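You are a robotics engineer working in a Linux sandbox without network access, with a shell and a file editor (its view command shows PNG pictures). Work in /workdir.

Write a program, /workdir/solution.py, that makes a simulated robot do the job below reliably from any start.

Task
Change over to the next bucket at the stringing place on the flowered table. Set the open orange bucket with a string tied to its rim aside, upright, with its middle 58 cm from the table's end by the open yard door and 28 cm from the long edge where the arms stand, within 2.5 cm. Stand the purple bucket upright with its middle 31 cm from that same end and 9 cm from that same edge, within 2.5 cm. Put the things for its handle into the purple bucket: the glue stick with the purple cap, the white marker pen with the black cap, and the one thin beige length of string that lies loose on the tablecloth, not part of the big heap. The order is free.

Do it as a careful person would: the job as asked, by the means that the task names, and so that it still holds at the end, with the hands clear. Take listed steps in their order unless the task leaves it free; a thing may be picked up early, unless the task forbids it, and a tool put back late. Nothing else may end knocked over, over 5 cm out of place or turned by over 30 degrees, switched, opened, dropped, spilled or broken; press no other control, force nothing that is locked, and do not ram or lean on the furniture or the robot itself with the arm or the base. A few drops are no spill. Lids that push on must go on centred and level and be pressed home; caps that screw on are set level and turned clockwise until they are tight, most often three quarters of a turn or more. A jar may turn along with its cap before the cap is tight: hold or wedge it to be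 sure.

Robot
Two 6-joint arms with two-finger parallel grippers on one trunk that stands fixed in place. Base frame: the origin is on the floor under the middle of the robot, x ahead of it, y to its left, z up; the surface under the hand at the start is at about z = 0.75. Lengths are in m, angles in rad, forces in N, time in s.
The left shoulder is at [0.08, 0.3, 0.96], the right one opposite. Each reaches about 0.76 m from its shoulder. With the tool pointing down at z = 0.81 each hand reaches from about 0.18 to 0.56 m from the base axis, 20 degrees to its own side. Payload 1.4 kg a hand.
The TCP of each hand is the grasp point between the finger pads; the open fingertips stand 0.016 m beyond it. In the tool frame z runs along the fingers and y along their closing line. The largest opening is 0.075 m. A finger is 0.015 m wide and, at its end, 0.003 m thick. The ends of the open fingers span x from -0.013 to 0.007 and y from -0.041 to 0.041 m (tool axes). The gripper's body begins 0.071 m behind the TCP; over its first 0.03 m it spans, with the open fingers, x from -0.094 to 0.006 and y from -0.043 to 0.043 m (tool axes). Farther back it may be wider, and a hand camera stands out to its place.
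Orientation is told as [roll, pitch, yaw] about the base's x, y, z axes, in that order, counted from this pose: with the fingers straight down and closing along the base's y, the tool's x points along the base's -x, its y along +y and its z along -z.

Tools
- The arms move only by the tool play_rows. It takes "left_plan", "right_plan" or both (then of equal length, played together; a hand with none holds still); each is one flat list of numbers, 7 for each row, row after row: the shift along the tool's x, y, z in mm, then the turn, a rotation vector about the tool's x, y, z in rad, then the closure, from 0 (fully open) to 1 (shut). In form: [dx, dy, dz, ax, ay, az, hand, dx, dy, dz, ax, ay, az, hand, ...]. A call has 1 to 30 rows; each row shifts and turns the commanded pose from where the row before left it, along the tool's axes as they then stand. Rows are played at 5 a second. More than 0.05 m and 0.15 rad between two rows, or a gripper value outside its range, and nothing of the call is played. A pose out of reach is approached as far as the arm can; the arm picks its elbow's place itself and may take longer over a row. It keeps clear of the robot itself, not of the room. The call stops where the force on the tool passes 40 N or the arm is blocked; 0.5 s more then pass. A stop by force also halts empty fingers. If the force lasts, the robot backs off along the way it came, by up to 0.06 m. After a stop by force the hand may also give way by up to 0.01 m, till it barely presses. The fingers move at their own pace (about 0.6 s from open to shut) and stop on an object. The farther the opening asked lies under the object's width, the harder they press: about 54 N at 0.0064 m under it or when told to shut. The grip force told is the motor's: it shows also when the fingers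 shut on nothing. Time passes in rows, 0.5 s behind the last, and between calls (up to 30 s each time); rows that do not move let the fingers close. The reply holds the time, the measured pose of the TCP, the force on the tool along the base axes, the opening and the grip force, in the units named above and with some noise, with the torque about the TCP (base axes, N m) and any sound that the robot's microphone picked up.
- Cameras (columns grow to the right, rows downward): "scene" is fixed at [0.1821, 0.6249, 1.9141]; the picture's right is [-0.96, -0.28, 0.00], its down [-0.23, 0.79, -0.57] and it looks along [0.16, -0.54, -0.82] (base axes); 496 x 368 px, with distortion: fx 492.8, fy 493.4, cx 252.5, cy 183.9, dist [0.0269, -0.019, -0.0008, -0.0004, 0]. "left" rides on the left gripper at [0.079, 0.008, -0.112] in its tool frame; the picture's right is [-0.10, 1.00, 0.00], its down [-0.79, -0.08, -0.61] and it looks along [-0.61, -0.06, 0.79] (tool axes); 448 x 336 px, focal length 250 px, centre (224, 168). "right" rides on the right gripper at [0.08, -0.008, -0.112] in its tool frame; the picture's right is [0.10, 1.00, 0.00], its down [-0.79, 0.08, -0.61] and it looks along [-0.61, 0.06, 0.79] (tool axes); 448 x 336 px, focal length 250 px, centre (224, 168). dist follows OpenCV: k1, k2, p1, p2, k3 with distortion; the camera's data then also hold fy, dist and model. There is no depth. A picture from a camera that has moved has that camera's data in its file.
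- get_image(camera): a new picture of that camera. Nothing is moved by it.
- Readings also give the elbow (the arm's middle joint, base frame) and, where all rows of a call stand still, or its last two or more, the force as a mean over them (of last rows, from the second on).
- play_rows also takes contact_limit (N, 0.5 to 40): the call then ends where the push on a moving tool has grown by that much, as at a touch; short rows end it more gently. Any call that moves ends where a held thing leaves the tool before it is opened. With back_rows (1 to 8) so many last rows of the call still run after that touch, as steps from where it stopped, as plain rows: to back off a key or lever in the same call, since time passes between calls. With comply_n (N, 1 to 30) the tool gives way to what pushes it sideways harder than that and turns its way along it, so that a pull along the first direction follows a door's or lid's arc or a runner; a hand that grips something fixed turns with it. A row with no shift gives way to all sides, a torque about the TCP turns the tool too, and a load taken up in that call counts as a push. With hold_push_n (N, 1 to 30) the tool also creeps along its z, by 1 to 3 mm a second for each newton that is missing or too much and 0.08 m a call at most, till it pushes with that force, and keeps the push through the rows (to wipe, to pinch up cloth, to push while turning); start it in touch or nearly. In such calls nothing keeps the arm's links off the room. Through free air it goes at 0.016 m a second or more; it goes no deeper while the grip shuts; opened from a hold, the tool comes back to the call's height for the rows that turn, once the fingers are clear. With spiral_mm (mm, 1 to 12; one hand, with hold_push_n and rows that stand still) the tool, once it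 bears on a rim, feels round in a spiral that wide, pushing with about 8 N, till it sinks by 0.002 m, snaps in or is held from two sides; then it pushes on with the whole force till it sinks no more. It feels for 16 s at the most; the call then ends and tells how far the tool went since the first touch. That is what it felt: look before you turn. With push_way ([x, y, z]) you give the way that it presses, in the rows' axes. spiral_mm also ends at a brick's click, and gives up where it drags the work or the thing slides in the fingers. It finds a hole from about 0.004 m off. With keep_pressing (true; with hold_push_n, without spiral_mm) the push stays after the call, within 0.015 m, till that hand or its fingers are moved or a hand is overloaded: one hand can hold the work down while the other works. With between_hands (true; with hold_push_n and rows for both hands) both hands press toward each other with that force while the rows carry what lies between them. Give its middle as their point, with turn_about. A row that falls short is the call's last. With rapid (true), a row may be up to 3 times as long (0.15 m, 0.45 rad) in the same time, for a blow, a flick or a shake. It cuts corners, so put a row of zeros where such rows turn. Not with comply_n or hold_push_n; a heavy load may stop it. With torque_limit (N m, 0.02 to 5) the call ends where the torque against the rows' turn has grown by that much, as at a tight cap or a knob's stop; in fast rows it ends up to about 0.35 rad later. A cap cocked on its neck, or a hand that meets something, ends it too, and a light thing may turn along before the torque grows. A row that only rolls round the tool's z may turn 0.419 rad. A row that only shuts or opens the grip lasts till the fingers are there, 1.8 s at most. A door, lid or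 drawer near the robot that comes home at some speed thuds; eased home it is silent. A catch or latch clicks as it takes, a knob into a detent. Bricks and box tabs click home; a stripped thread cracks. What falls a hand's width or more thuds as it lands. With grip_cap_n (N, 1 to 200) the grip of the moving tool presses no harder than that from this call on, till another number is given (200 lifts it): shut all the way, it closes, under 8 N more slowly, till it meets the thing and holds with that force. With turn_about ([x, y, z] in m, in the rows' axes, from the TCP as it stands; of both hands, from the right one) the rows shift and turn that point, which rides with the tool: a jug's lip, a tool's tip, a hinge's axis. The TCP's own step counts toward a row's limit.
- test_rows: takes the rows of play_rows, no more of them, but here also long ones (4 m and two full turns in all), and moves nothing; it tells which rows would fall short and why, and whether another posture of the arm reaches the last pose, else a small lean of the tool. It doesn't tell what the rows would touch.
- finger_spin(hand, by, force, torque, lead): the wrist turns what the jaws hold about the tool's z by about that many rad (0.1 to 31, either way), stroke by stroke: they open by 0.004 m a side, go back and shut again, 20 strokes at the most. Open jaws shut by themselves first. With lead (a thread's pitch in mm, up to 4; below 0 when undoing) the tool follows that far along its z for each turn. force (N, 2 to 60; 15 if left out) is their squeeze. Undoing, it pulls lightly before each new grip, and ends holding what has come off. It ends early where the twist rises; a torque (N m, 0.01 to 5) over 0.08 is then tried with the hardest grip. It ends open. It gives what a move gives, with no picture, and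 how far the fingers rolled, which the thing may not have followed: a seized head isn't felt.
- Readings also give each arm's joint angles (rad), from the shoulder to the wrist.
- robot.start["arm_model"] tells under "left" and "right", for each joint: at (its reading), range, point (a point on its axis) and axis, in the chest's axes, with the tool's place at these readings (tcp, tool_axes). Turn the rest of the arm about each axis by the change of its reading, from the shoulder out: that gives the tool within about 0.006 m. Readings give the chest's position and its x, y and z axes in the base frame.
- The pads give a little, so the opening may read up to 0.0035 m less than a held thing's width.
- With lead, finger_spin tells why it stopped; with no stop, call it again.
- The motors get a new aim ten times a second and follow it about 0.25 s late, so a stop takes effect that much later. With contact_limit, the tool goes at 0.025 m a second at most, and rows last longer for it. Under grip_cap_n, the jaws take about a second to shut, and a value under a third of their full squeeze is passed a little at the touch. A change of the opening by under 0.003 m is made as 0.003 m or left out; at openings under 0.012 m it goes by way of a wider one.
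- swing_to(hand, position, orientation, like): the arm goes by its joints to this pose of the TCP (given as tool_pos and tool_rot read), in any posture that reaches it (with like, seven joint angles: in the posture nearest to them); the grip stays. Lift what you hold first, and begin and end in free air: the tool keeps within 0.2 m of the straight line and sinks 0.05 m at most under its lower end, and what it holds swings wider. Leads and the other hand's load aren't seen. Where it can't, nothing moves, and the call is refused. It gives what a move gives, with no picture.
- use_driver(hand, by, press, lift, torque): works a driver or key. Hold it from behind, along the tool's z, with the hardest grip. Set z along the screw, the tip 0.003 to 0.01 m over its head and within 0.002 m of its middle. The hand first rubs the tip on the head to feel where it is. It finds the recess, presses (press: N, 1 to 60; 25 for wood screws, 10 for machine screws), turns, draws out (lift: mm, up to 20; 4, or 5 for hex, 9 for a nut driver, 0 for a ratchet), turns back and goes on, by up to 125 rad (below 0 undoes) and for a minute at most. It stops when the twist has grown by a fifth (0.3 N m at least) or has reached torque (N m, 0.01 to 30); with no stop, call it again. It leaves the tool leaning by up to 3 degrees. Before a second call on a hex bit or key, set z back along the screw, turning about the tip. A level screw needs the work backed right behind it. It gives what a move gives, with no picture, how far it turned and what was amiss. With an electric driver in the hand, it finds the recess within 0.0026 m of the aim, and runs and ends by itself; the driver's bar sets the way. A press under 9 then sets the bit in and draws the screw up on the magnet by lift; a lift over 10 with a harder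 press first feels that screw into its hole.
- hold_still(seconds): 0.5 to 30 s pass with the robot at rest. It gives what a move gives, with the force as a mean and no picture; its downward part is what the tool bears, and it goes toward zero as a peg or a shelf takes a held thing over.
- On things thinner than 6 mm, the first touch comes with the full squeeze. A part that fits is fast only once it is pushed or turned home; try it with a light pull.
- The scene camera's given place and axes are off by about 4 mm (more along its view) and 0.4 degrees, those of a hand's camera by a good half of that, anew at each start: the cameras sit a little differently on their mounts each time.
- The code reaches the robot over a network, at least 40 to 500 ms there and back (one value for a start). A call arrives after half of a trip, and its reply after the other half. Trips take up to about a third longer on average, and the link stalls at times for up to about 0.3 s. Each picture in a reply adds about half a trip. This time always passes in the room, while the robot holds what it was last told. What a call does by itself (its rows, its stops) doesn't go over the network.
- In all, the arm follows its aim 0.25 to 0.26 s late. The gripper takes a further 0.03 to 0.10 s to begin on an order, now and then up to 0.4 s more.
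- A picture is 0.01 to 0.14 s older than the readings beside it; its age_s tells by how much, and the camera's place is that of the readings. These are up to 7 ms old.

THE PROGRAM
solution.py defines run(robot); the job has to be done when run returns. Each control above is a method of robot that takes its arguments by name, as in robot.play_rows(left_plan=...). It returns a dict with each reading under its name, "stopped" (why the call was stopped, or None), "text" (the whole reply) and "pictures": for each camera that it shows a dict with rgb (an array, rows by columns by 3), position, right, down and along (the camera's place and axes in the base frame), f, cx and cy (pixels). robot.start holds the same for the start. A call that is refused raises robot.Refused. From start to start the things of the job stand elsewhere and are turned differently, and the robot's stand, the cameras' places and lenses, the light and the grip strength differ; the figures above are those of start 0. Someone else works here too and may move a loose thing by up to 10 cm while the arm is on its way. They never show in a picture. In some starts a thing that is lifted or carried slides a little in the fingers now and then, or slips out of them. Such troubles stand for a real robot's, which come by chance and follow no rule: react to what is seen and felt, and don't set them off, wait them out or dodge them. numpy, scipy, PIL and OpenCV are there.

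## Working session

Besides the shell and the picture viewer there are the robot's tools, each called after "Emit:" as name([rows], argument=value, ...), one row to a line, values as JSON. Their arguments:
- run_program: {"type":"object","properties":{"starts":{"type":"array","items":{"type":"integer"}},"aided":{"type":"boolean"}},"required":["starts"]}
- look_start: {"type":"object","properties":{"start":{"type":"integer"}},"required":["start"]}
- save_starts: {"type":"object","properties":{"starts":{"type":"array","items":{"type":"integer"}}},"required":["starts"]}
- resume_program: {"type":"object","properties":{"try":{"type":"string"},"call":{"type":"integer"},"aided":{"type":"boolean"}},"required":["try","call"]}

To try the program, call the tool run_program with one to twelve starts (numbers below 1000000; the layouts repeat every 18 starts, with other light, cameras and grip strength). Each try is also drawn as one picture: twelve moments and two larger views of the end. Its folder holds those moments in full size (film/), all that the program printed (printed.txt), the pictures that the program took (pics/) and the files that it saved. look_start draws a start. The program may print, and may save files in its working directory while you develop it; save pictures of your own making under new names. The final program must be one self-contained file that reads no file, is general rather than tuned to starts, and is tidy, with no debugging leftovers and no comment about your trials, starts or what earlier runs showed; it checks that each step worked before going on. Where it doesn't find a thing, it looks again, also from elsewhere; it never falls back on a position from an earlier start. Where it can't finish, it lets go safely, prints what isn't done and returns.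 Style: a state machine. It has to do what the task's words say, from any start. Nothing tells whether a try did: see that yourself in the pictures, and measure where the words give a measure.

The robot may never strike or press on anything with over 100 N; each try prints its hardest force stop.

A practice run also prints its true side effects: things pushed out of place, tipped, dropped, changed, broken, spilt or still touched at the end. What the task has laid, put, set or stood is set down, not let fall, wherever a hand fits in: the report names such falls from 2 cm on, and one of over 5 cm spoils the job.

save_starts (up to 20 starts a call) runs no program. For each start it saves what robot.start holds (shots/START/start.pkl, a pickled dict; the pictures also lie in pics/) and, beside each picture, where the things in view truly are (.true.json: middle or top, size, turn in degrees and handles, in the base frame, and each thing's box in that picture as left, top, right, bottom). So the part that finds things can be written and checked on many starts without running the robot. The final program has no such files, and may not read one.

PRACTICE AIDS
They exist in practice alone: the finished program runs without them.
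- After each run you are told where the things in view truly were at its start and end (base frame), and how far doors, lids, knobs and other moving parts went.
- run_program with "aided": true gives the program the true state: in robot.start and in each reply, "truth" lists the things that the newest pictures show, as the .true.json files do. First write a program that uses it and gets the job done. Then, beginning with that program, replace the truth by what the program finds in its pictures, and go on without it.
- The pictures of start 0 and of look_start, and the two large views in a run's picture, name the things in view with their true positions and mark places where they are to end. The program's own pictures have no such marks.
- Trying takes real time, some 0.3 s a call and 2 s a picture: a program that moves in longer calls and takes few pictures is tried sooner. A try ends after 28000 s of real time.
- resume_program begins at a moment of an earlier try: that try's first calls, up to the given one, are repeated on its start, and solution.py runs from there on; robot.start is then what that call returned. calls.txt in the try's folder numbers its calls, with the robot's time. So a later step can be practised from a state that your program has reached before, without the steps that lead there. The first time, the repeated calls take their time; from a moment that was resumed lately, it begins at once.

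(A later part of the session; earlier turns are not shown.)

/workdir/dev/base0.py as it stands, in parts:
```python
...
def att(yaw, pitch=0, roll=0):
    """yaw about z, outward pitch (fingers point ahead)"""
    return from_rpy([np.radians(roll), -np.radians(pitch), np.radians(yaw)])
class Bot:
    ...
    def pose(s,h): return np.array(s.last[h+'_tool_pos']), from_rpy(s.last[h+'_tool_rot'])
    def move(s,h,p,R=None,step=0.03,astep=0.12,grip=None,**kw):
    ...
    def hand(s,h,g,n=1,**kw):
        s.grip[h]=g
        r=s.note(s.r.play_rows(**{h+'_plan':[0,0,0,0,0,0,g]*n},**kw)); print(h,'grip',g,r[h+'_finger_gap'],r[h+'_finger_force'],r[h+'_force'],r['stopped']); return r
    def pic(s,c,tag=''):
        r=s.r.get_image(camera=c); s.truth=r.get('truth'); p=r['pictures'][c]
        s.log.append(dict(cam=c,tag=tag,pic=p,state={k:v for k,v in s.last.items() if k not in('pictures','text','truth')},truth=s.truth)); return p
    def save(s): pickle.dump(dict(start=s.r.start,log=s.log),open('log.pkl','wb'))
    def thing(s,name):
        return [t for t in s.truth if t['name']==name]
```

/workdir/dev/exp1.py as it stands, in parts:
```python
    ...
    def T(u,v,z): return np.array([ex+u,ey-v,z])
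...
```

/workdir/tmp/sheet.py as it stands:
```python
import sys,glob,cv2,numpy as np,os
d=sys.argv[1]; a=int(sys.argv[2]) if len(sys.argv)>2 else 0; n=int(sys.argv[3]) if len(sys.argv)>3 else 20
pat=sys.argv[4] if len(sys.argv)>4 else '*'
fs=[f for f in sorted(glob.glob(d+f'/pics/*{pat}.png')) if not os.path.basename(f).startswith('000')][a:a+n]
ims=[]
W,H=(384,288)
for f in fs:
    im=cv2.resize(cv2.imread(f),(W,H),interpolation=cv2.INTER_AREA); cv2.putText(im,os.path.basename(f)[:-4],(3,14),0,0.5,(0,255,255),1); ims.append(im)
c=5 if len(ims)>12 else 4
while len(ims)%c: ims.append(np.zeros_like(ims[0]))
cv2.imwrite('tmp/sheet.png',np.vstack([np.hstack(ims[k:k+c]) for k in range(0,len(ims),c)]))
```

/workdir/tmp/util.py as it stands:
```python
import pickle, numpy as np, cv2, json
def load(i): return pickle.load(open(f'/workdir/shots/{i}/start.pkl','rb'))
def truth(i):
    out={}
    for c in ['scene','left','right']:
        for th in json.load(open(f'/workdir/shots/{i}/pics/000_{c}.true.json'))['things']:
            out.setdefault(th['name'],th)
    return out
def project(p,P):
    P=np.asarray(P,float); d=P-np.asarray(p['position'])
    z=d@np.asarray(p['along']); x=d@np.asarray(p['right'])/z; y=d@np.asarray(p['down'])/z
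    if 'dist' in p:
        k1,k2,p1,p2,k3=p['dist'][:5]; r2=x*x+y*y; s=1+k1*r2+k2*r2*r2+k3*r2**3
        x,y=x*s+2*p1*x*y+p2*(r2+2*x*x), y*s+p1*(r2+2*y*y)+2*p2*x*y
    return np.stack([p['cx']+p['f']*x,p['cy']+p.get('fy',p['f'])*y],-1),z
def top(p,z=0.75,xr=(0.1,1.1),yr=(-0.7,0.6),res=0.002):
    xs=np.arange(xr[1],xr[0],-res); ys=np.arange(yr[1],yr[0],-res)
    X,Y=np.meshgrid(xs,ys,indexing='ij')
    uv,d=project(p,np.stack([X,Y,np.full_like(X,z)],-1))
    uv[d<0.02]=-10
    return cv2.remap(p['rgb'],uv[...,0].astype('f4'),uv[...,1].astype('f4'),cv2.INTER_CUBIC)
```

View /workdir/tmp/sheet.png

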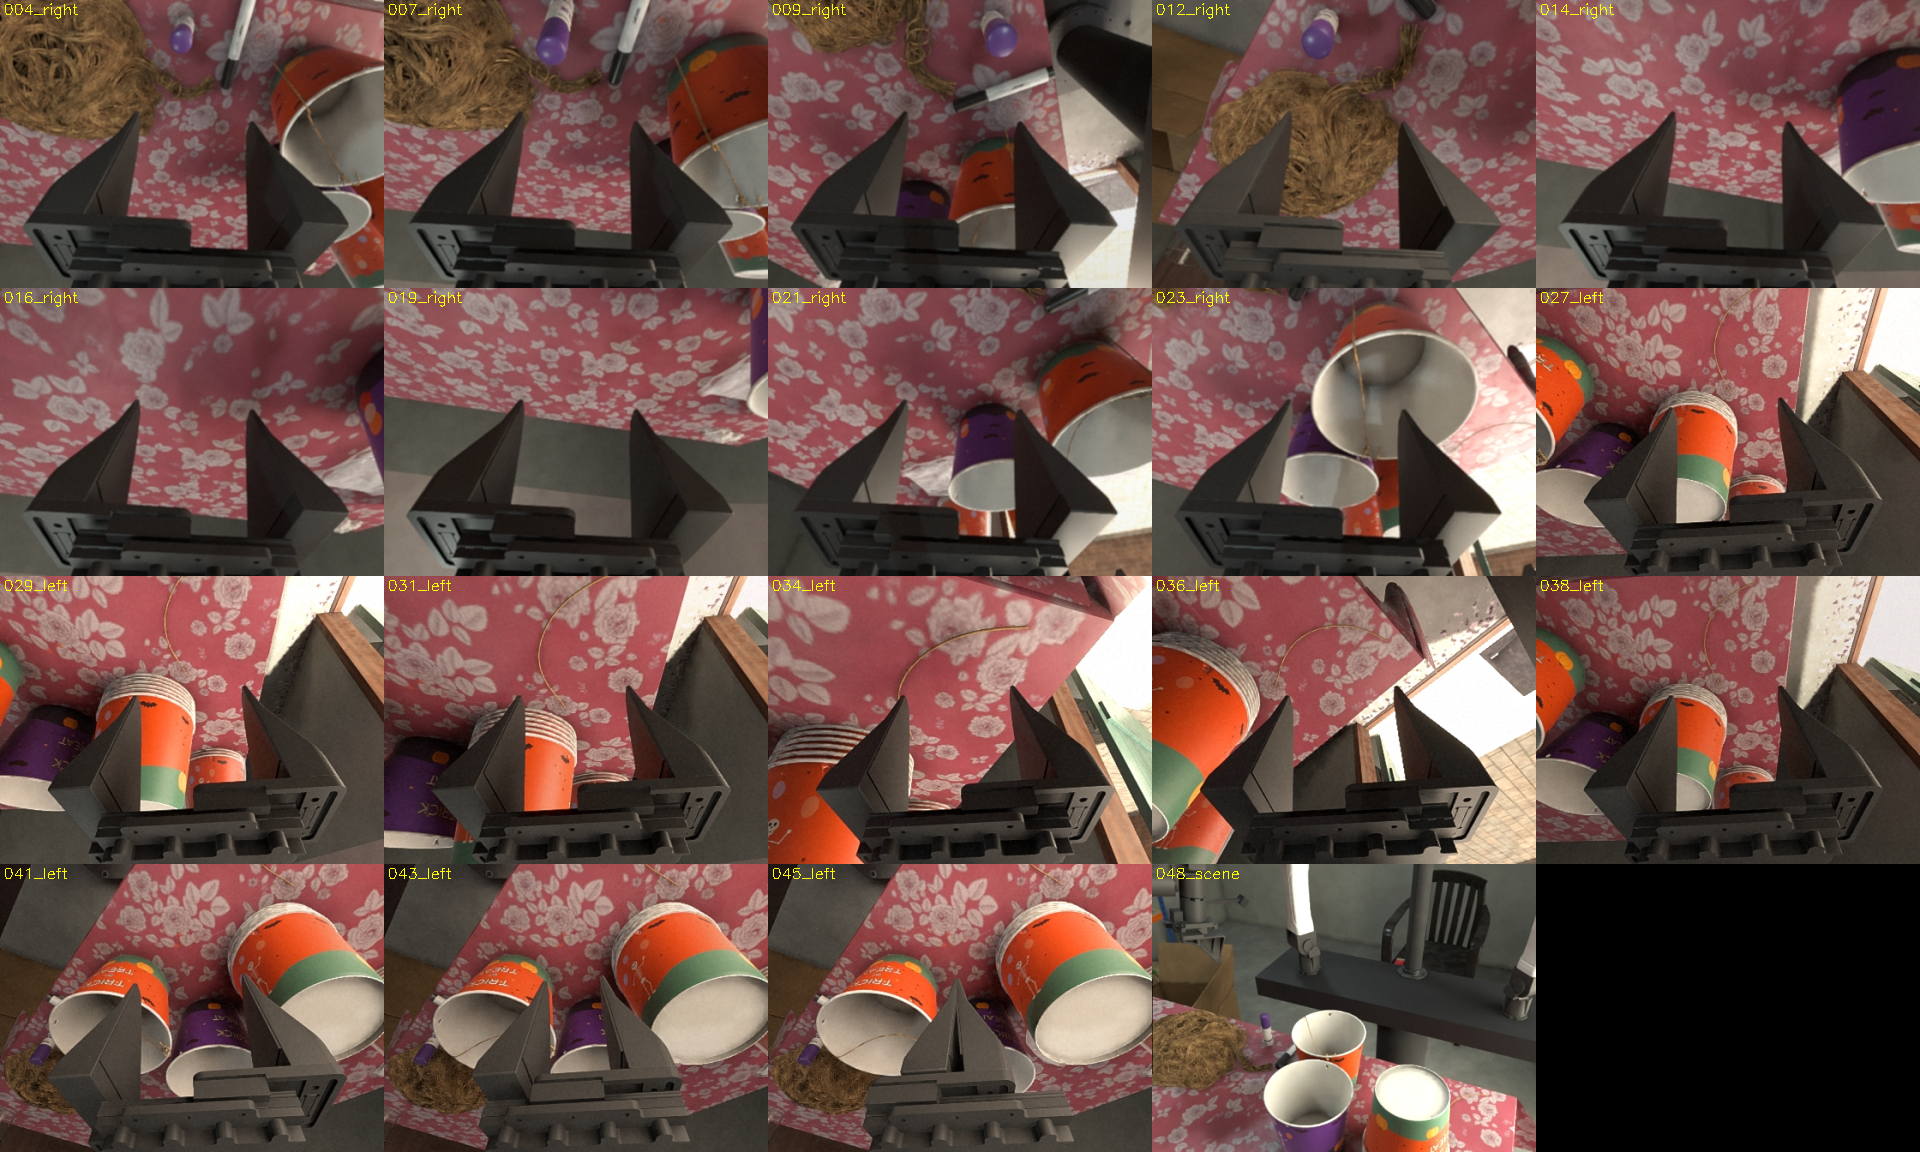

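```bash
cd /workdir; cat > tmp/reg.py <<'E'
import sys; sys.path.insert(0,'tmp')
from util import *
from scipy.spatial.transform import Rotation
from scipy.optimize import least_squares
RES=0.002
def rot(v): return Rotation.from_rotvec(np.asarray(v,float)).as_matrix()
def feat(rgb):
    f=cv2.GaussianBlur(rgb.astype('f4'),(0,0),0.7)+4
    return np.log(f[...,1]/f[...,0])
def clothmask(rgb):
    hsv=cv2.cvtColor(cv2.GaussianBlur(rgb,(0,0),1.0),cv2.COLOR_RGB2HSV).astype('f4')
    h=(hsv[...,0]*2+180)%360-180
    red=(h>-35)&(h<3)&(hsv[...,1]>70)&(hsv[...,2]>35)
    return red
def grid(xr,yr):
    X,Y=np.meshgrid(np.arange(xr[0],xr[1],RES),np.arange(yr[0],yr[1],RES),indexing='ij')
    return np.stack([X,Y,np.full_like(X,0.75)],-1)
G=grid((0.1,1.0),(-0.7,0.6))
def rect(p,img,G=G,interp=cv2.INTER_LINEAR):
    uv,d=project(p,G); uv[d<0.02]=-10
    h,w=img.shape[:2]
    ok=(uv[...,0]>2)&(uv[...,0]<w-3)&(uv[...,1]>2)&(uv[...,1]<h-3)
    return cv2.remap(img,uv[...,0].astype('f4'),uv[...,1].astype('f4'),interp),ok
def moved(p,x,about):
    R=rot(x[3:]); q=dict(p); q['position']=about+R@(p['position']-about)+x[:3]
    for k in('right','down','along'): q[k]=R@p[k]
    return q
def register(p,M,Mok,about,verbose=False):
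    F=cv2.GaussianBlur(feat(p['rgb']),(0,0),1.0); red=clothmask(p['rgb']).astype('f4')
    x=np.zeros(6); H=12
    for it,S in enumerate([25,8,4]):
        q=moved(p,x,about)
        A,ok=rect(q,F); Rm,_=rect(q,red)
        dist=np.linalg.norm(G-q['position'],axis=-1); ok&=dist<3.0*(q['position'][2]-0.75)
        okf=cv2.blur(ok.astype('f4'),(2*H+1,)*2)>0.99; rf=cv2.blur(Rm,(2*H+1,)*2)>0.3
        P=[];U=[]
        for i in range(H+S,A.shape[0]-H-S,8):
            for j in range(H+S,A.shape[1]-H-S,8):
                if not(okf[i,j] and rf[i,j] and Mok[i,j]): continue
                t=A[i-H:i+H+1,j-H:j+H+1]
                if t.std()<0.03: continue
                c=cv2.matchTemplate(M[i-H-S:i+H+S+1,j-H-S:j+H+S+1],t,cv2.TM_CCOEFF_NORMED)
                a,b=np.unravel_index(c.argmax(),c.shape)
                if c[a,b]<0.75 or a in(0,2*S) or b in(0,2*S): continue
                da=0.5*(c[a-1,b]-c[a+1,b])/(c[a-1,b]-2*c[a,b]+c[a+1,b]); db=0.5*(c[a,b-1]-c[a,b+1])/(c[a,b-1]-2*c[a,b]+c[a,b+1])
                P.append(G[i,j]+[(a-S+da)*RES,(b-S+db)*RES,0]); U.append(G[i,j])
        if len(P)<6: return None
        P=np.array(P); D=np.array(U)-q['position']; D=D@rot(x[3:])
        def res(y):
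            c=about+rot(y[3:])@(p['position']-about)+y[:3]; d=D@rot(y[3:]).T
            return (c+d*((0.75-c[2])/d[:,2:])-P)[:,:2]
        for sc in ([0.02,0.006,0.002] if it==0 else [0.002,0.001]):
            x=least_squares(lambda y:np.r_[res(y).ravel(),y[:3]*0.02,y[3:]*0.002],x,loss='cauchy',f_scale=sc,x_scale=[.01]*3+[.05]*3).x
        e=np.linalg.norm(res(x),axis=1)
    return x,len(P),int((e<0.002).sum()),np.median(e)
if __name__=='__main__':
  for d in sys.argv[1:]:
    L=pickle.load(open(d+'/log.pkl','rb')); sc=L['log'][-1]['pic']
    M,Mok=rect(sc,feat(sc['rgb']),interp=cv2.INTER_CUBIC)
    print(d)
    for e in L['log'][:-1]:
        h=e['cam']; st=e['state']; tp=np.array(st[h+'_tool_pos'])
        r=register(e['pic'],M,Mok,tp)
        if r is None: print(h,'fail'); continue
        x=r[0]; Rt=Rotation.from_euler('xyz',st[h+'_tool_rot']).as_matrix()@np.diag([-1,1,-1])
        print(h[0],np.round(tp,2),'dp',np.round(x[:3]*1000).astype(int),'dR',np.round(np.degrees(x[3:]),1),'tool',np.round(np.degrees(Rt.T@x[3:]),1),r[1:3],round(r[3]*1000,1))
E
time python3 tmp/reg.py runs/004_start4 runs/004_start7 runs/004_start10 runs/004_start17
```

```text
runs/004_start4
r [ 0.37 -0.18  1.  ] dp [ 0 -4  1] dR [ 0.3 -2.   2.8] tool [-0.4 -2.  -2.8] (348, 287) 0.8
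r [ 0.37 -0.18  0.92] dp [ 0 -4  2] dR [-0.2 -1.8  2.7] tool [-0.4 -1.8 -2.7] (324, 248) 0.9
r [ 0.4  -0.18  0.92] dp [2 0 0] dR [ 0.2 -2.   2.7] tool [ 1.6 -1.2 -2.7] (111, 92) 0.7
r [ 0.4  -0.22  0.92] dp [-4 -4  0] dR [ 0.  -1.9  3. ] tool [-1.6 -1.  -3. ] (213, 171) 0.7
r [ 0.55 -0.18  0.94] dp [ 0 -6  3] dR [-0.8 -1.9  2.5] tool [ 0.2 -1.8 -2.7] (358, 323) 0.5
r [ 0.58 -0.18  0.87] dp [13  0 24] dR [ 0.3 -5.7  2.9] tool [-0.8 -5.7 -2.8] (268, 250) 0.6
r [ 0.6  -0.18  0.96] dp [-7 -7 -7] dR [-1.8  0.1  2.3] tool [ 0.2  0.1 -2.9] (283, 261) 0.4
r [ 0.57 -0.18  0.98] dp [ 6 -1 12] dR [-0.6 -3.7  2.6] tool [ 0.9 -3.2 -3.1] (232, 211) 0.5
r [ 0.4  -0.06  0.97] dp [ 0 -1 -2] dR [ 0.1 -1.8  2.9] tool [ 0.4 -1.6 -3. ] (153, 131) 0.7
l [0.37 0.32 0.99] dp [ 0 -7  5] dR [-0.   0.8  2.1] tool [ 0.   0.8 -2.1] (140, 117) 0.4
l [0.37 0.34 0.92] dp [-2 -6  2] dR [-0.8  0.8  1.9] tool [ 0.3  0.8 -2. ] (118, 106) 0.4
l [0.36 0.34 0.85] dp [-1 -5  3] dR [-0.8  0.8  1.9] tool [ 0.3  0.8 -2. ] (106, 94) 0.5
l [0.36 0.34 0.8 ] dp [ 0 -5  2] dR [-1.1  0.6  1.9] tool [ 0.3  0.9 -2.1] (104, 97) 0.4
l [0.36 0.34 0.92] dp [ 2 -4  5] dR [-0.5  0.9  1.9] tool [-0.4  1.  -1.9] (70, 65) 0.3
l [0.36 0.34 0.99] dp [-1 -4  4] dR [-0.4  0.7  2.4] tool [ 0.4  0.7 -2.4] (178, 160) 0.3
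l [0.4  0.19 0.99] dp [-2 -1  3] dR [0.1 0.8 2.3] tool [ 0.4  0.7 -2.3] (85, 62) 0.9
l [0.4  0.19 0.99] dp [-1 -1  3] dR [0.1 0.9 2.3] tool [ 0.5  0.7 -2.3] (80, 60) 0.9
l [0.4  0.19 0.99] dp [-2 -1  3] dR [0.1 1.  2.3] tool [ 0.5  0.8 -2.3] (75, 54) 0.9
runs/004_start7
r [ 0.32 -0.28  0.99] dp [-4 -5  0] dR [-1.7 -1.   3.1] tool [ 1.7 -1.  -3.1] (165, 134) 0.8
r [ 0.32 -0.28  0.92] dp [-3 -3  0] dR [-2.4 -0.8  2.6] tool [ 1.7 -0.8 -3.1] (133, 116) 0.7
r [ 0.35 -0.28  0.92] dp [0 0 2] dR [-2.  -1.3  2.7] tool [ 2.1  1.  -2.7] (119, 102) 0.5
r [ 0.35 -0.32  0.92] dp [-7  1  0] dR [-2.  -0.1  3.4] tool [ 1.  -1.8 -3.4] (121, 95) 0.6
r [ 0.5  -0.28  0.93] dp [-1 -2  0] dR [-2.7 -0.5  2. ] tool [ 1.9 -0.1 -2.8] (96, 91) 0.5
r [ 0.55 -0.28  0.85] dp [-2 -1  0] dR [-2.4 -0.2  2.6] tool [ 1.6 -0.1 -3.1] (85, 81) 0.5
right fail
r [ 0.49 -0.28  0.97] dp [0 0 0] dR [-2.3 -1.3  2.5] tool [ 2.   1.3 -2.8] (78, 76) 0.4
r [ 0.35 -0.16  0.98] dp [ 0 -1  1] dR [-2.  -1.6  2.7] tool [ 2.1 -0.3 -3.1] (90, 86) 0.4
l [0.32 0.22 0.99] dp [-6  7  9] dR [-0.7 -0.3  0. ] tool [ 0.7 -0.3 -0. ] (68, 62) 0.4
l [0.32 0.23 0.92] dp [-8  5  8] dR [-0.7  0.2 -0.4] tool [0.7 0.2 0.2] (47, 42) 0.3
l [0.31 0.24 0.85] dp [-7  5  7] dR [-0.7 -0.3 -0.5] tool [ 0.8 -0.3  0.3] (55, 49) 0.4
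l [0.31 0.24 0.8 ] dp [-7  5  8] dR [-1.1  0.1 -0.3] tool [ 1.1  0.4 -0. ] (50, 44) 0.3
l [0.3  0.24 0.91] dp [-4  5 11] dR [-1.5  0.3 -0.5] tool [0.7 1.4 0.5] (51, 46) 0.4
l [0.31 0.24 0.99] dp [-7  8  9] dR [-0.8 -0.6  0.1] tool [ 0.8 -0.6 -0.1] (71, 65) 0.5
l [0.35 0.09 0.99] dp [-4  5  9] dR [-0.2 -0.1  0.4] tool [ 0.1 -0.2 -0.4] (61, 40) 1.3
l [0.35 0.09 0.99] dp [-9  6  9] dR [-0.3 -1.1  0.6] tool [-0.5 -1.  -0.6] (43, 31) 1.0
l [0.35 0.09 0.99] dp [-8  6  7] dR [-0.4 -0.9  0.4] tool [-0.3 -1.  -0.4] (48, 33) 1.2
runs/004_start10
r [ 0.27 -0.18  0.99] dp [-3 -2 -5] dR [-0.5 -2.5 -3.2] tool [ 0.6 -2.5  3.2] (523, 482) 0.4
r [ 0.27 -0.18  0.92] dp [-2 -3 -3] dR [ 0.4 -2.4 -3.3] tool [ 0.4 -2.5  3.3] (420, 352) 0.6
r [ 0.3  -0.18  0.92] dp [-7 -3 -3] dR [-0.2 -2.2 -3.1] tool [ 2.  -0.9  3.1] (141, 124) 0.6
r [ 0.3  -0.22  0.92] dp [-3 -8 -3] dR [-1.5 -2.2 -3.1] tool [-1.1 -2.4  3.1] (127, 118) 0.3
r [ 0.45 -0.18  0.93] dp [-3 -4 -2] dR [ 0.3 -1.9 -3.4] tool [ 1.2 -2.   3.2] (551, 498) 0.4
r [ 0.5  -0.17  0.85] dp [-3 -2 -3] dR [-0.  -2.1 -3.1] tool [ 0.9 -2.1  2.9] (339, 317) 0.3
r [ 0.5  -0.18  0.96] dp [-3 -5  1] dR [ 1.2 -1.9 -3.1] tool [ 0.7 -1.9  3.3] (628, 591) 0.3
r [ 0.43 -0.18  0.97] dp [-7 -2 -4] dR [-1.  -1.6 -3.1] tool [ 2.2 -0.1  2.9] (268, 246) 0.3
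r [ 0.3  -0.06  0.98] dp [-6  2 -5] dR [ 0.3 -2.  -3.2] tool [ 1.3 -1.9  3.1] (341, 301) 0.4
l [0.27 0.32 0.99] dp [-6 -9 -3] dR [-1.3 -0.   1.3] tool [ 1.3 -0.  -1.3] (203, 168) 0.5
l [0.27 0.34 0.92] dp [ -5 -10  -3] dR [-1.7  0.   1. ] tool [ 1.4 -0.  -1.4] (129, 121) 0.4
l [0.26 0.34 0.85] dp [-5 -9 -3] dR [-1.9 -0.2  0.9] tool [ 1.6 -0.2 -1.3] (138, 131) 0.4
l [0.26 0.34 0.8 ] dp [-4 -8 -2] dR [-1.8 -0.2  1. ] tool [ 1.4  0.4 -1.4] (133, 118) 0.5
l [0.26 0.34 0.92] dp [-3 -7 -2] dR [-1.4 -0.1  1.2] tool [ 1.   1.  -1.1] (131, 119) 0.3
l [0.26 0.34 0.99] dp [-4 -8 -3] dR [-1.5 -0.1  1.6] tool [ 1.5 -0.1 -1.6] (237, 200) 0.5
l [0.3  0.19 0.99] dp [-9 -7 -2] dR [-0.6  0.6  1.7] tool [ 0.9  0.1 -1.7] (101, 76) 0.9
l [0.3  0.19 0.99] dp [-8 -6 -2] dR [-0.8  0.9  1.4] tool [ 1.2  0.2 -1.4] (107, 99) 0.5
l [0.3  0.19 0.99] dp [-7 -5 -2] dR [-0.9  1.   1.4] tool [ 1.3  0.2 -1.4] (183, 160) 0.6
runs/004_start17
r [ 0.37 -0.23  1.  ] dp [ 6 -4  2] dR [-0.5 -1.6 -0.8] tool [ 0.5 -1.6  0.8] (491, 353) 1.1
r [ 0.37 -0.23  0.92] dp [ 6 -4  3] dR [-0.3 -1.5 -0.9] tool [ 0.5 -1.5  0.8] (496, 330) 1.3
r [ 0.39 -0.23  0.92] dp [ 5 -5 -1] dR [-0.4 -1.8 -0.9] tool [ 1.7 -0.5  0.9] (166, 121) 1.2
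r [ 0.4  -0.27  0.92] dp [ 9 -4  1] dR [-1.1 -1.4 -0.5] tool [-0.7 -1.6  0.6] (296, 233) 0.9
r [ 0.55 -0.23  0.94] dp [ 4 -4  2] dR [-0.3 -1.3 -1.2] tool [ 0.9 -1.2  0.9] (548, 451) 0.9
r [ 0.59 -0.23  0.86] dp [11 -1  7] dR [-0.2 -2.3 -0.8] tool [ 0.5 -2.3  0.7] (415, 347) 0.8
r [ 0.59 -0.24  0.95] dp [ 4 -3  2] dR [-0.1 -1.1 -1.1] tool [ 0.7 -1.1  0.9] (544, 467) 0.8
r [ 0.56 -0.23  0.98] dp [ 6 -3  6] dR [-0.2 -1.7 -0.9] tool [ 1.3 -1.3  0.5] (447, 369) 0.8
r [ 0.4  -0.11  0.97] dp [ 5 -3 -1] dR [-0.1 -1.6 -0.9] tool [ 1.  -1.3  0.8] (258, 199) 1.1
l [0.37 0.27 1.  ] dp [12 -4 -3] dR [ 2.2 -0.5  1.3] tool [-2.2 -0.5 -1.3] (97, 74) 1.0
l [0.37 0.29 0.92] dp [ 13 -11  -1] dR [2.8 0.3 2.3] tool [-3.3  0.3 -1.6] (82, 64) 0.9
l [0.36 0.29 0.85] dp [12 -8 -2] dR [ 2.  -0.1  2.3] tool [-2.5 -0.1 -1.6] (77, 62) 0.8
l [0.36 0.29 0.8 ] dp [13 -6 -2] dR [ 2.  -0.4  2. ] tool [-2.2 -1.  -1.5] (84, 70) 0.7
l [0.36 0.29 0.92] dp [13 -4 -2] dR [2.2 0.9 1.1] tool [-2.1 -1.1 -1.2] (57, 51) 0.6
l [0.36 0.29 0.99] dp [11 -1 -6] dR [ 1.5 -1.   1.6] tool [-1.6 -1.  -1.6] (99, 81) 0.8
l [0.4  0.14 0.99] dp [11 -7 -2] dR [ 1.8 -1.3  1.3] tool [-2.2  0.2 -1.3] (61, 41) 1.3
l [0.4  0.14 0.99] dp [ 33 -10   0] dR [3.2 3.6 0.6] tool [-0.2  4.8 -0.6] (13, 10) 1.2
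l [0.4  0.14 0.99] dp [19 10  3] dR [-1.2  0.3  0.9] tool [ 1.1 -0.5 -0.9] (31, 17) 1.9
real	1m50.469s
user	1m45.365s
sys	0m5.955s
```

```bash
cd /workdir; cat > tmp/geo.py <<'E'
import sys; sys.path.insert(0,'tmp')
from util import *
from scipy.spatial.transform import Rotation
def ray(p,uv):
    d=np.array(p['along'])+np.array(p['right'])*(uv[0]-p['cx'])/p['f']+np.array(p['down'])*(uv[1]-p['cy'])/p['f']; return d/np.linalg.norm(d)
def tri(obs):
    A=np.zeros((3,3));b=np.zeros(3)
    for i,uv in obs:
        p=load(i)['pictures']['scene']; d=ray(p,np.array(uv)/1.3); M=np.eye(3)-np.outer(d,d); A+=M;b+=M@p['position']
    return np.linalg.solve(A,b)
print(tri([(1,(130,147)),(9,(200,75)),(12,(191,183)),(7,(175,187)),(0,(470,133))]))
print(tri([(1,(133,167)),(9,(203,102)),(12,(192,211)),(7,(178,217))]))
ims=[]
for i in [7,12,13,0,10,14,1,9]:
    s=load(i); p=s['pictures']['scene']
    h='right' if i not in(10,14) else 'left'
    R=Rotation.from_euler('xyz',s[h+'_tool_rot']).as_matrix()@np.diag([-1,1,-1]); t=np.array(s[h+'_tool_pos'])
    K=4; im=cv2.resize(p['rgb'][:,:,::-1],None,fx=K,fy=K,interpolation=cv2.INTER_CUBIC); im=(255*(im/255.)**0.6).astype('u1')
    def px(q): return tuple(((project(p,t+R@np.array(q))[0]+0.5)*K).astype(int).tolist())
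    for z in(-0.071,-0.101):
        c=[(-.094,-.043,z),(.006,-.043,z),(.006,.043,z),(-.094,.043,z)]
        for k in range(4): cv2.line(im,px(c[k]),px(c[(k+1)%4]),(0,255,0),1)
    for y in(-.039,.039): cv2.circle(im,px((0,y,0.016)),3,(0,0,255),-1)
    cv2.circle(im,px((.08,0,-.112)),3,(255,0,255),-1)
    for z in (-0.166,-0.24): cv2.circle(im,px((-.044,0,z)),3,(255,255,0),-1)
    c=px((-0.02,0,-.1)); im=cv2.copyMakeBorder(im,300,300,300,300,0)
    ims.append(im[c[1]+300-250:c[1]+300+250,c[0]+300-240:c[0]+300+240])
cv2.imwrite('tmp/geo.png',np.vstack([np.hstack(ims[:4]),np.hstack(ims[4:])]))
E
python3 tmp/geo.py
```

```text
[ 0.16178169 -0.42579406  0.8689047 ]
[ 0.16331419 -0.42933036  0.81010882]
```

View /workdir/tmp/geo.png

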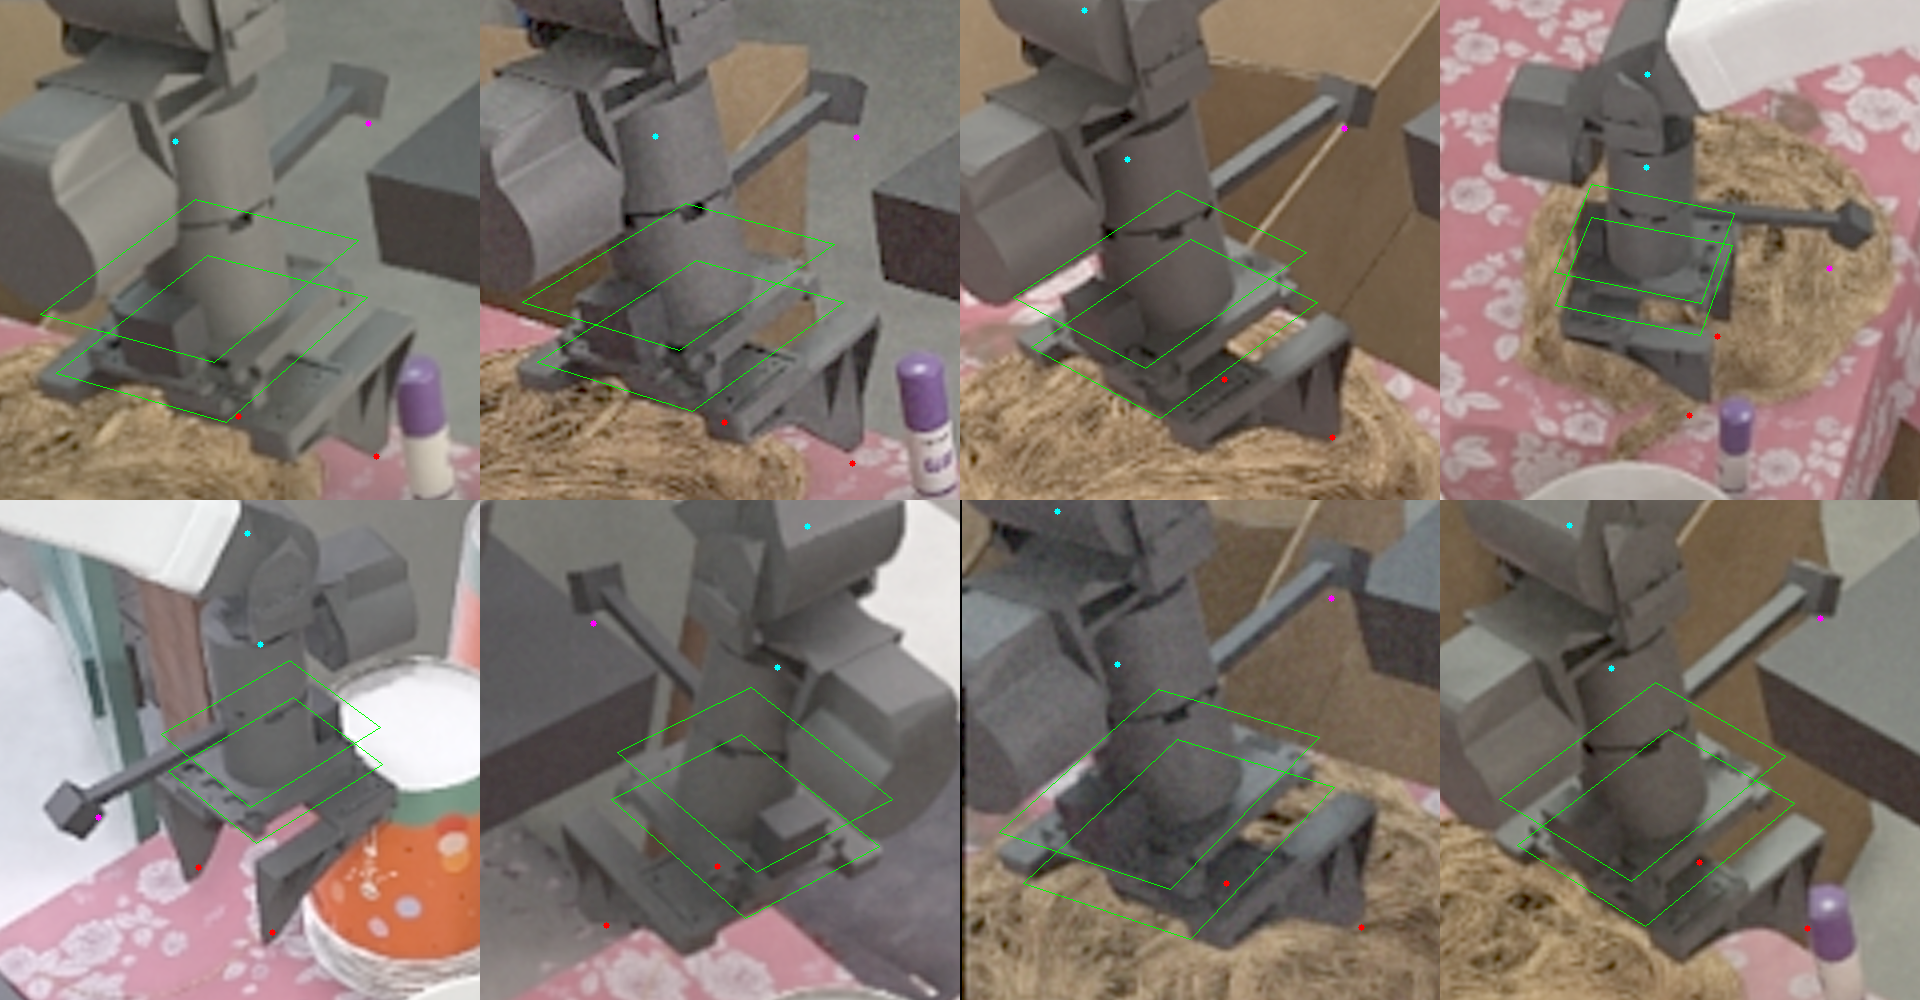

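```bash
cd /workdir; cat >> dev/base0.py <<'E'
import builtins
_dbg=open('dbg.txt','w')
def print(*a): builtins.print(*a,file=_dbg,flush=True)
E
cat > dev/exp2.py <<'E'
def run(robot):
    b=Bot(robot)
    pb=b.thing('paper bucket')[0]['centre']; ex,ey=pb[0]-0.29,pb[1]+0.39
    ob=b.thing('paper bucket with a string')[0]['centre']; gl=b.thing('glue stick')[0]['centre']
    def T(u,v,z): return np.array([ex+u,ey-v,z])
    def tr(*n):
        for t in b.truth:
            if t['name'] in n: print('   T',t['name'],t['centre'],t.get('tilt'),t.get('yaw'),t.get('foot_top_z'),t.get('corners'))
    for h in ('left','right'):
        p,R=b.pose(h); b.move(h,p+[0,0,0.11],att(0,10))
    def wall(c,z):
        d=np.array([c[0]-0.06,c[1]+0.3]); a=np.degrees(np.arctan2(d[1],d[0])); d/=np.linalg.norm(d)
        r=0.083-(0.9-z)*0.15
        return np.array([c[0]-d[0]*r,c[1]-d[1]*r,z]),att(a-90,0,8.7)
    up=np.array([0,0,1.])
    for c,g,via in((ob,T(.28,.58,0),None),(pb,T(.09,.31,0),T(.15,.42,0))):
        p,R=wall(c,0.888)
        b.move('right',p+0.06*up,R,grip=0.3); b.pic('right')
        b.move('right',p,R,step=0.015); b.pic('right')
        b.hand('right',1,4); b.pic('right'); b.pic('scene'); tr('paper bucket','paper bucket with a string')
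        b.move('right',p+0.03*up,R,step=0.01); b.pic('right'); b.pic('scene'); tr('paper bucket','paper bucket with a string')
        if via is not None:
            p,R=wall(via,0.888); b.move('right',p+0.03*up,R,step=0.02)
        p,R=wall(g,0.888); b.move('right',p+0.03*up,R,step=0.02); b.pic('scene'); tr('paper bucket','paper bucket with a string')
        b.move('right',p,R,step=0.01); b.pic('scene'); tr('paper bucket','paper bucket with a string')
        b.hand('right',0.5,3); b.move('right',p+0.06*up,R,step=0.02); b.pic('right'); b.pic('scene'); tr('paper bucket','paper bucket with a string')
    # string
    s=T(.087,.128,0.75)
    R=att(0,8)
    b.move('left',s+0.1*up,R,grip=0.5); b.pic('left')
    b.move('left',s+0.035*up,R); b.pic('left')
    b.move('left',s+0.0*up,R,step=0.005,contact_limit=6); b.pic('left')
    b.hand('left',1,4); b.pic('left')
    p,_=b.pose('left'); b.move('left',p+0.05*up,R); b.pic('left'); tr('stray string')
    b.move('left',p+0.15*up,R); b.pic('left'); b.pic('scene'); tr('stray string')
    b.move('right',[0.3,-0.3,1.0],att(0,10))
    g=T(.09-.035,.31,1.02)
    b.move('left',[p[0],p[1],1.02],att(0,15)); b.move('left',g,att(0,15)); b.pic('left'); b.pic('scene'); tr('stray string')
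    b.move('left',[g[0],g[1],0.85],att(0,10),step=0.015); b.pic('left'); tr('stray string')
    b.hand('left',0.75,3); b.pic('left'); tr('stray string')
    b.move('left',g,att(0,15)); b.pic('left'); b.pic('scene'); tr('stray string','paper bucket')
    b.save()
E
cat dev/base0.py dev/exp2.py > solution.py
```

```text
(no output)
```

Emit:
run_program(starts=[7], aided=true)

```text
start 7: the program ran to its end; ended at 54 s after 64 calls; force stops 0; side effects: none; picture: runs/005_start7/film.png
truly, at the start (base frame, m): paper bucket with a string middle [0.365, -0.09, 0.826], turned -66.0 degrees; work table top [0.55, -0.29, 0.75], turned -90.0 degrees; paper bucket middle [0.54, -0.05, 0.825], turned -90.0 degrees; glue stick middle [0.307, -0.308, 0.798], turned -134.0 degrees; marker pen middle [0.32, -0.23, 0.759], turned 0.0 degrees; stray string middle [0.337, 0.221, 0.751]; bundle string middle [0.409, -0.366, 0.779]; bundle string middle [0.411, -0.368, 0.779]; bundle string middle [0.414, -0.366, 0.777]; bundle string middle [0.401, -0.373, 0.78]; bundle string middle [0.41, -0.367, 0.777]; bundle string middle [0.409, -0.371, 0.779]; bundle string middle [0.405, -0.374, 0.781]; bundle string middle [0.404, -0.372, 0.779]; bundle string middle [0.398, -0.376, 0.78]; bundle string middle [0.405, -0.371, 0.777]
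truly, at the end (base frame, m): paper bucket with a string middle [0.528, -0.239, 0.826], turned -93.0 degrees; paper bucket middle [0.584, -0.054, 0.825], turned -59.0 degrees; glue stick middle [0.307, -0.308, 0.798], turned -134.0 degrees; marker pen middle [0.32, -0.23, 0.759], turned 0.0 degrees; stray string middle [0.308, 0.003, 0.751]; handle string middle [0.5, -0.286, 0.853]; bundle string middle [0.393, -0.377, 0.779]; bundle string middle [0.398, -0.376, 0.78]; bundle string middle [0.401, -0.373, 0.78]; bundle string middle [0.391, -0.382, 0.778]; bundle string middle [0.395, -0.385, 0.78]; bundle string middle [0.397, -0.383, 0.78]; bundle string middle [0.405, -0.374, 0.781]; bundle string middle [0.401, -0.377, 0.779]; bundle string middle [0.404, -0.372, 0.779]; bundle string middle [0.399, -0.376, 0.777]
```

```bash
cd /workdir; cut -c1-150 runs/005_start7/dbg.txt | sed 's/ q \[.*//' | grep -v "0.505, 0.138\|0.506, 0.13"; python3 tmp/sheet.py runs/005_start7 0 20
```

```text
left to [0.397 0.299 0.995] err [-0.3 -0.1 -4.5] [ 0.2  1.  -0.2] F [-0.5, 0.5, -1.8]
right to [ 0.398 -0.303  0.995] err [ 0.7  0.4 -5.4] [-0.1  1.  -0.1] F [0.3, -0.4, -1.8]
right to [ 0.298 -0.136  0.948] err [ 1.6 -2.4  2.7] [-0.2 -0.6  0.2] F [5.9, 1.4, 2.0]
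right to [ 0.298 -0.136  0.888] err [-0.4  1.   4.3] [ 0.5 -1.2  0.3] F [-0.2, -0.9, 1.7]
right grip 1 0.0031 56.0 [-0.7, -1.7, 1.4] None
   T paper bucket with a string [0.366, -0.09, 0.826] 0 -67.0 [0.75, 0.902] None
   T paper bucket [0.54, -0.05, 0.825] 0 -90.0 [0.75, 0.899] None
right to [ 0.298 -0.136  0.918] err [-3.  -0.7 -7.1] [-0.6  1.1 -0.1] F [-1.5, -0.2, -2.0]
   T paper bucket with a string [0.358, -0.096, 0.837] 5 -67.0 [0.753, 0.921] None
   T paper bucket [0.54, -0.05, 0.825] 0 -90.0 [0.75, 0.899] None
right to [ 0.449 -0.25   0.918] err [-0.8  1.3  3.9] [ 0.4 -0.7  0.4] F [-7.7, 0.7, -2.2]
   T paper bucket with a string [0.524, -0.238, 0.851] 4 -94.0 [0.77, 0.932] None
   T paper bucket [0.578, -0.062, 0.825] 0 -62.0 [0.75, 0.899] None
right to [ 0.449 -0.25   0.888] err [6.5 0.1 9.6] [ 0.3 -1.5 -0.2] F [1.9, 0.5, 2.6]
   T paper bucket with a string [0.532, -0.239, 0.828] 2 -94.0 [0.748, 0.908] None
   T paper bucket [0.578, -0.062, 0.825] 0 -62.0 [0.75, 0.899] None
right grip 0.5 0.0378 0.0 [0.0, -0.9, 2.2] None
right to [ 0.449 -0.25   0.948] err [ -3.4  -0.2 -14.9] [ 0.1  2.2 -0.3] F [-1.8, 0.4, -2.5]
   T paper bucket with a string [0.529, -0.239, 0.826] 0 -94.0 [0.75, 0.901] None
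   T paper bucket [0.578, -0.062, 0.825] 0 -62.0 [0.75, 0.899] None
right to [ 0.468 -0.088  0.948] err [ 0.2 -2.5  9.1] [ 0.2 -1.  -0.5] F [-1.2, 0.7, 0.4]
right to [ 0.468 -0.088  0.888] err [ 7.2  3.3 17.2] [ 1.1 -2.1  0.1] F [1.8, 0.0, 7.2]
right grip 1 0.0 43.5 [-4.5, -2.2, 2.4] None
   T paper bucket with a string [0.529, -0.239, 0.826] 0 -94.0 [0.75, 0.901] None
   T paper bucket [0.566, -0.067, 0.833] 13 -62.0 [0.74, 0.925] None
right to [ 0.468 -0.088  0.918] err [ -2.   -1.9 -12.6] [-0.7  0.8  0.1] F [-4.2, -1.9, 0.2]
   T paper bucket with a string [0.53, -0.24, 0.827] 1 -95.0 [0.75, 0.904] None
   T paper bucket [0.564, -0.067, 0.837] 13 -60.0 [0.744, 0.929] None
right to [ 0.332 -0.124  0.918] err [ 3.3  0.7 -1.8] [-0.9  0.7 -0.2] F [5.6, 1.8, 1.0]
right to [ 0.287 -0.032  0.918] err [-3.2 -2.3  1.3] [ 0.  -0.2 -0.1] F [-0.6, -0.1, 0.6]
   T paper bucket with a string [0.528, -0.239, 0.826] 0 -93.0 [0.75, 0.901] None
   T paper bucket [0.584, -0.054, 0.825] 0 -59.0 [0.75, 0.899] None
   T paper bucket [0.752, 0.25, 0.84] 180 -90.0 [0.766, 0.915] None
right to [ 0.287 -0.032  0.888] err [1.9 2.2 4.9] [ 0.5 -0.8  0. ] F [0.6, 0.3, 2.3]
   T paper bucket with a string [0.528, -0.239, 0.826] 0 -93.0 [0.75, 0.901] None
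   T paper bucket [0.584, -0.054, 0.825] 0 -59.0 [0.75, 0.899] None
right grip 0.5 0.0381 0.1 [-0.5, -1.0, 0.4] None
right to [ 0.287 -0.032  0.948] err [-1.5 -1.5 -8.7] [-0.7  0.7  0.2] F [2.2, 0.9, -2.5]
   T paper bucket with a string [0.528, -0.239, 0.826] 0 -93.0 [0.75, 0.901] None
   T paper bucket [0.584, -0.054, 0.825] 0 -59.0 [0.75, 0.899] None
   T paper bucket [0.752, 0.25, 0.84] 180 -90.0 [0.766, 0.915] None
   T paper bucket [0.752, 0.25, 0.832] 180 -150.0 [0.758, 0.907] None
left to [0.337 0.212 0.85 ] err [ 3.6 -0.2  8.2] [-0.7 -1.1  0. ] F [0.5, 0.2, 2.2]
left to [0.337 0.212 0.785] err [-0.4 -0.2 -1.6] [ 0.1  0.1 -0.1] F [-0.8, 0.6, 2.7]
STOP stopped in row 6 (left hand): the force on the tool changed by as much as was asked; the commanded pose now lies on the row's line, as far along 
left to [0.337 0.212 0.75 ] err [-1.  -0.  16.6] [0.2 0.5 0. ] F [1.9, -0.2, 1.7]
left grip 1 0.0 43.1 [1.6, 0.1, 0.5] None
left to [0.336 0.213 0.817] err [-2.5  0.6 -4.8] [0.2 0.4 0.1] F [1.5, -0.4, -2.7]
   T stray string [0.332, 0.227, 0.771] None None None [[0.418, 0.213, 0.751], [0.265, 0.281, 0.751], [0.265, 0.281, 0.751], [0.418, 0.213, 0.751]]
left to [0.336 0.213 0.917] err [-0.9 -0.2 -0.6] [0.1 0.4 0. ] F [1.8, -0.4, -1.0]
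   T stray string [0.331, 0.214, 0.857] None None None [[0.362, 0.208, 0.812], [0.304, 0.222, 0.846], [0.304, 0.22, 0.824], [0.362, 0.208, 0.812]]
right to [ 0.3 -0.3  1. ] err [-1.4  1.  -3.3] [-0.2  0.6 -0.3] F [-1.8, 1.3, -3.2]
left to [0.336 0.213 1.02 ] err [-0.9 -0.8  2.4] [-0.5 -0.2  0.2] F [4.7, -2.2, 2.4]
left to [0.305 0.03  1.02 ] err [-0.7  0.8  2.7] [-0.5 -0.6 -0.2] F [-3.3, 5.3, -3.8]
   T stray string [0.304, 0.035, 0.961] None None None [[0.332, 0.027, 0.917], [0.281, 0.046, 0.934], [0.28, 0.043, 0.962], [0.329, 0.025, 0.959]]
left to [0.305 0.03  0.85 ] err [ 2.4 -0.3  4.8] [ 0.5 -0.6  0.5] F [0.3, 0.6, 2.1]
   T stray string [0.303, 0.031, 0.798] None None None [[0.333, 0.021, 0.786], [0.27, 0.043, 0.788], [0.27, 0.043, 0.788], [0.333, 0.021, 0.786]]
left grip 0.75 0.0189 0.0 [-1.7, -1.4, 2.0] None
   T stray string [0.308, 0.003, 0.751] None None None [[0.37, 0.036, 0.751], [0.246, 0.058, 0.751], [0.273, 0.0, 0.751], [0.338, -0.025, 0.751]]
left to [0.305 0.03  1.02 ] err [ 0.7  1.7 -8.3] [ 0.2  1.5 -0.2] F [-2.6, 4.4, -4.2]
   T paper bucket [0.584, -0.054, 0.825] 0 -59.0 [0.75, 0.899] None
   T stray string [0.308, 0.003, 0.751] None None None [[0.37, 0.036, 0.751], [0.246, 0.058, 0.751], [0.273, 0.0, 0.751], [0.338, -0.025, 0.751]]
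```

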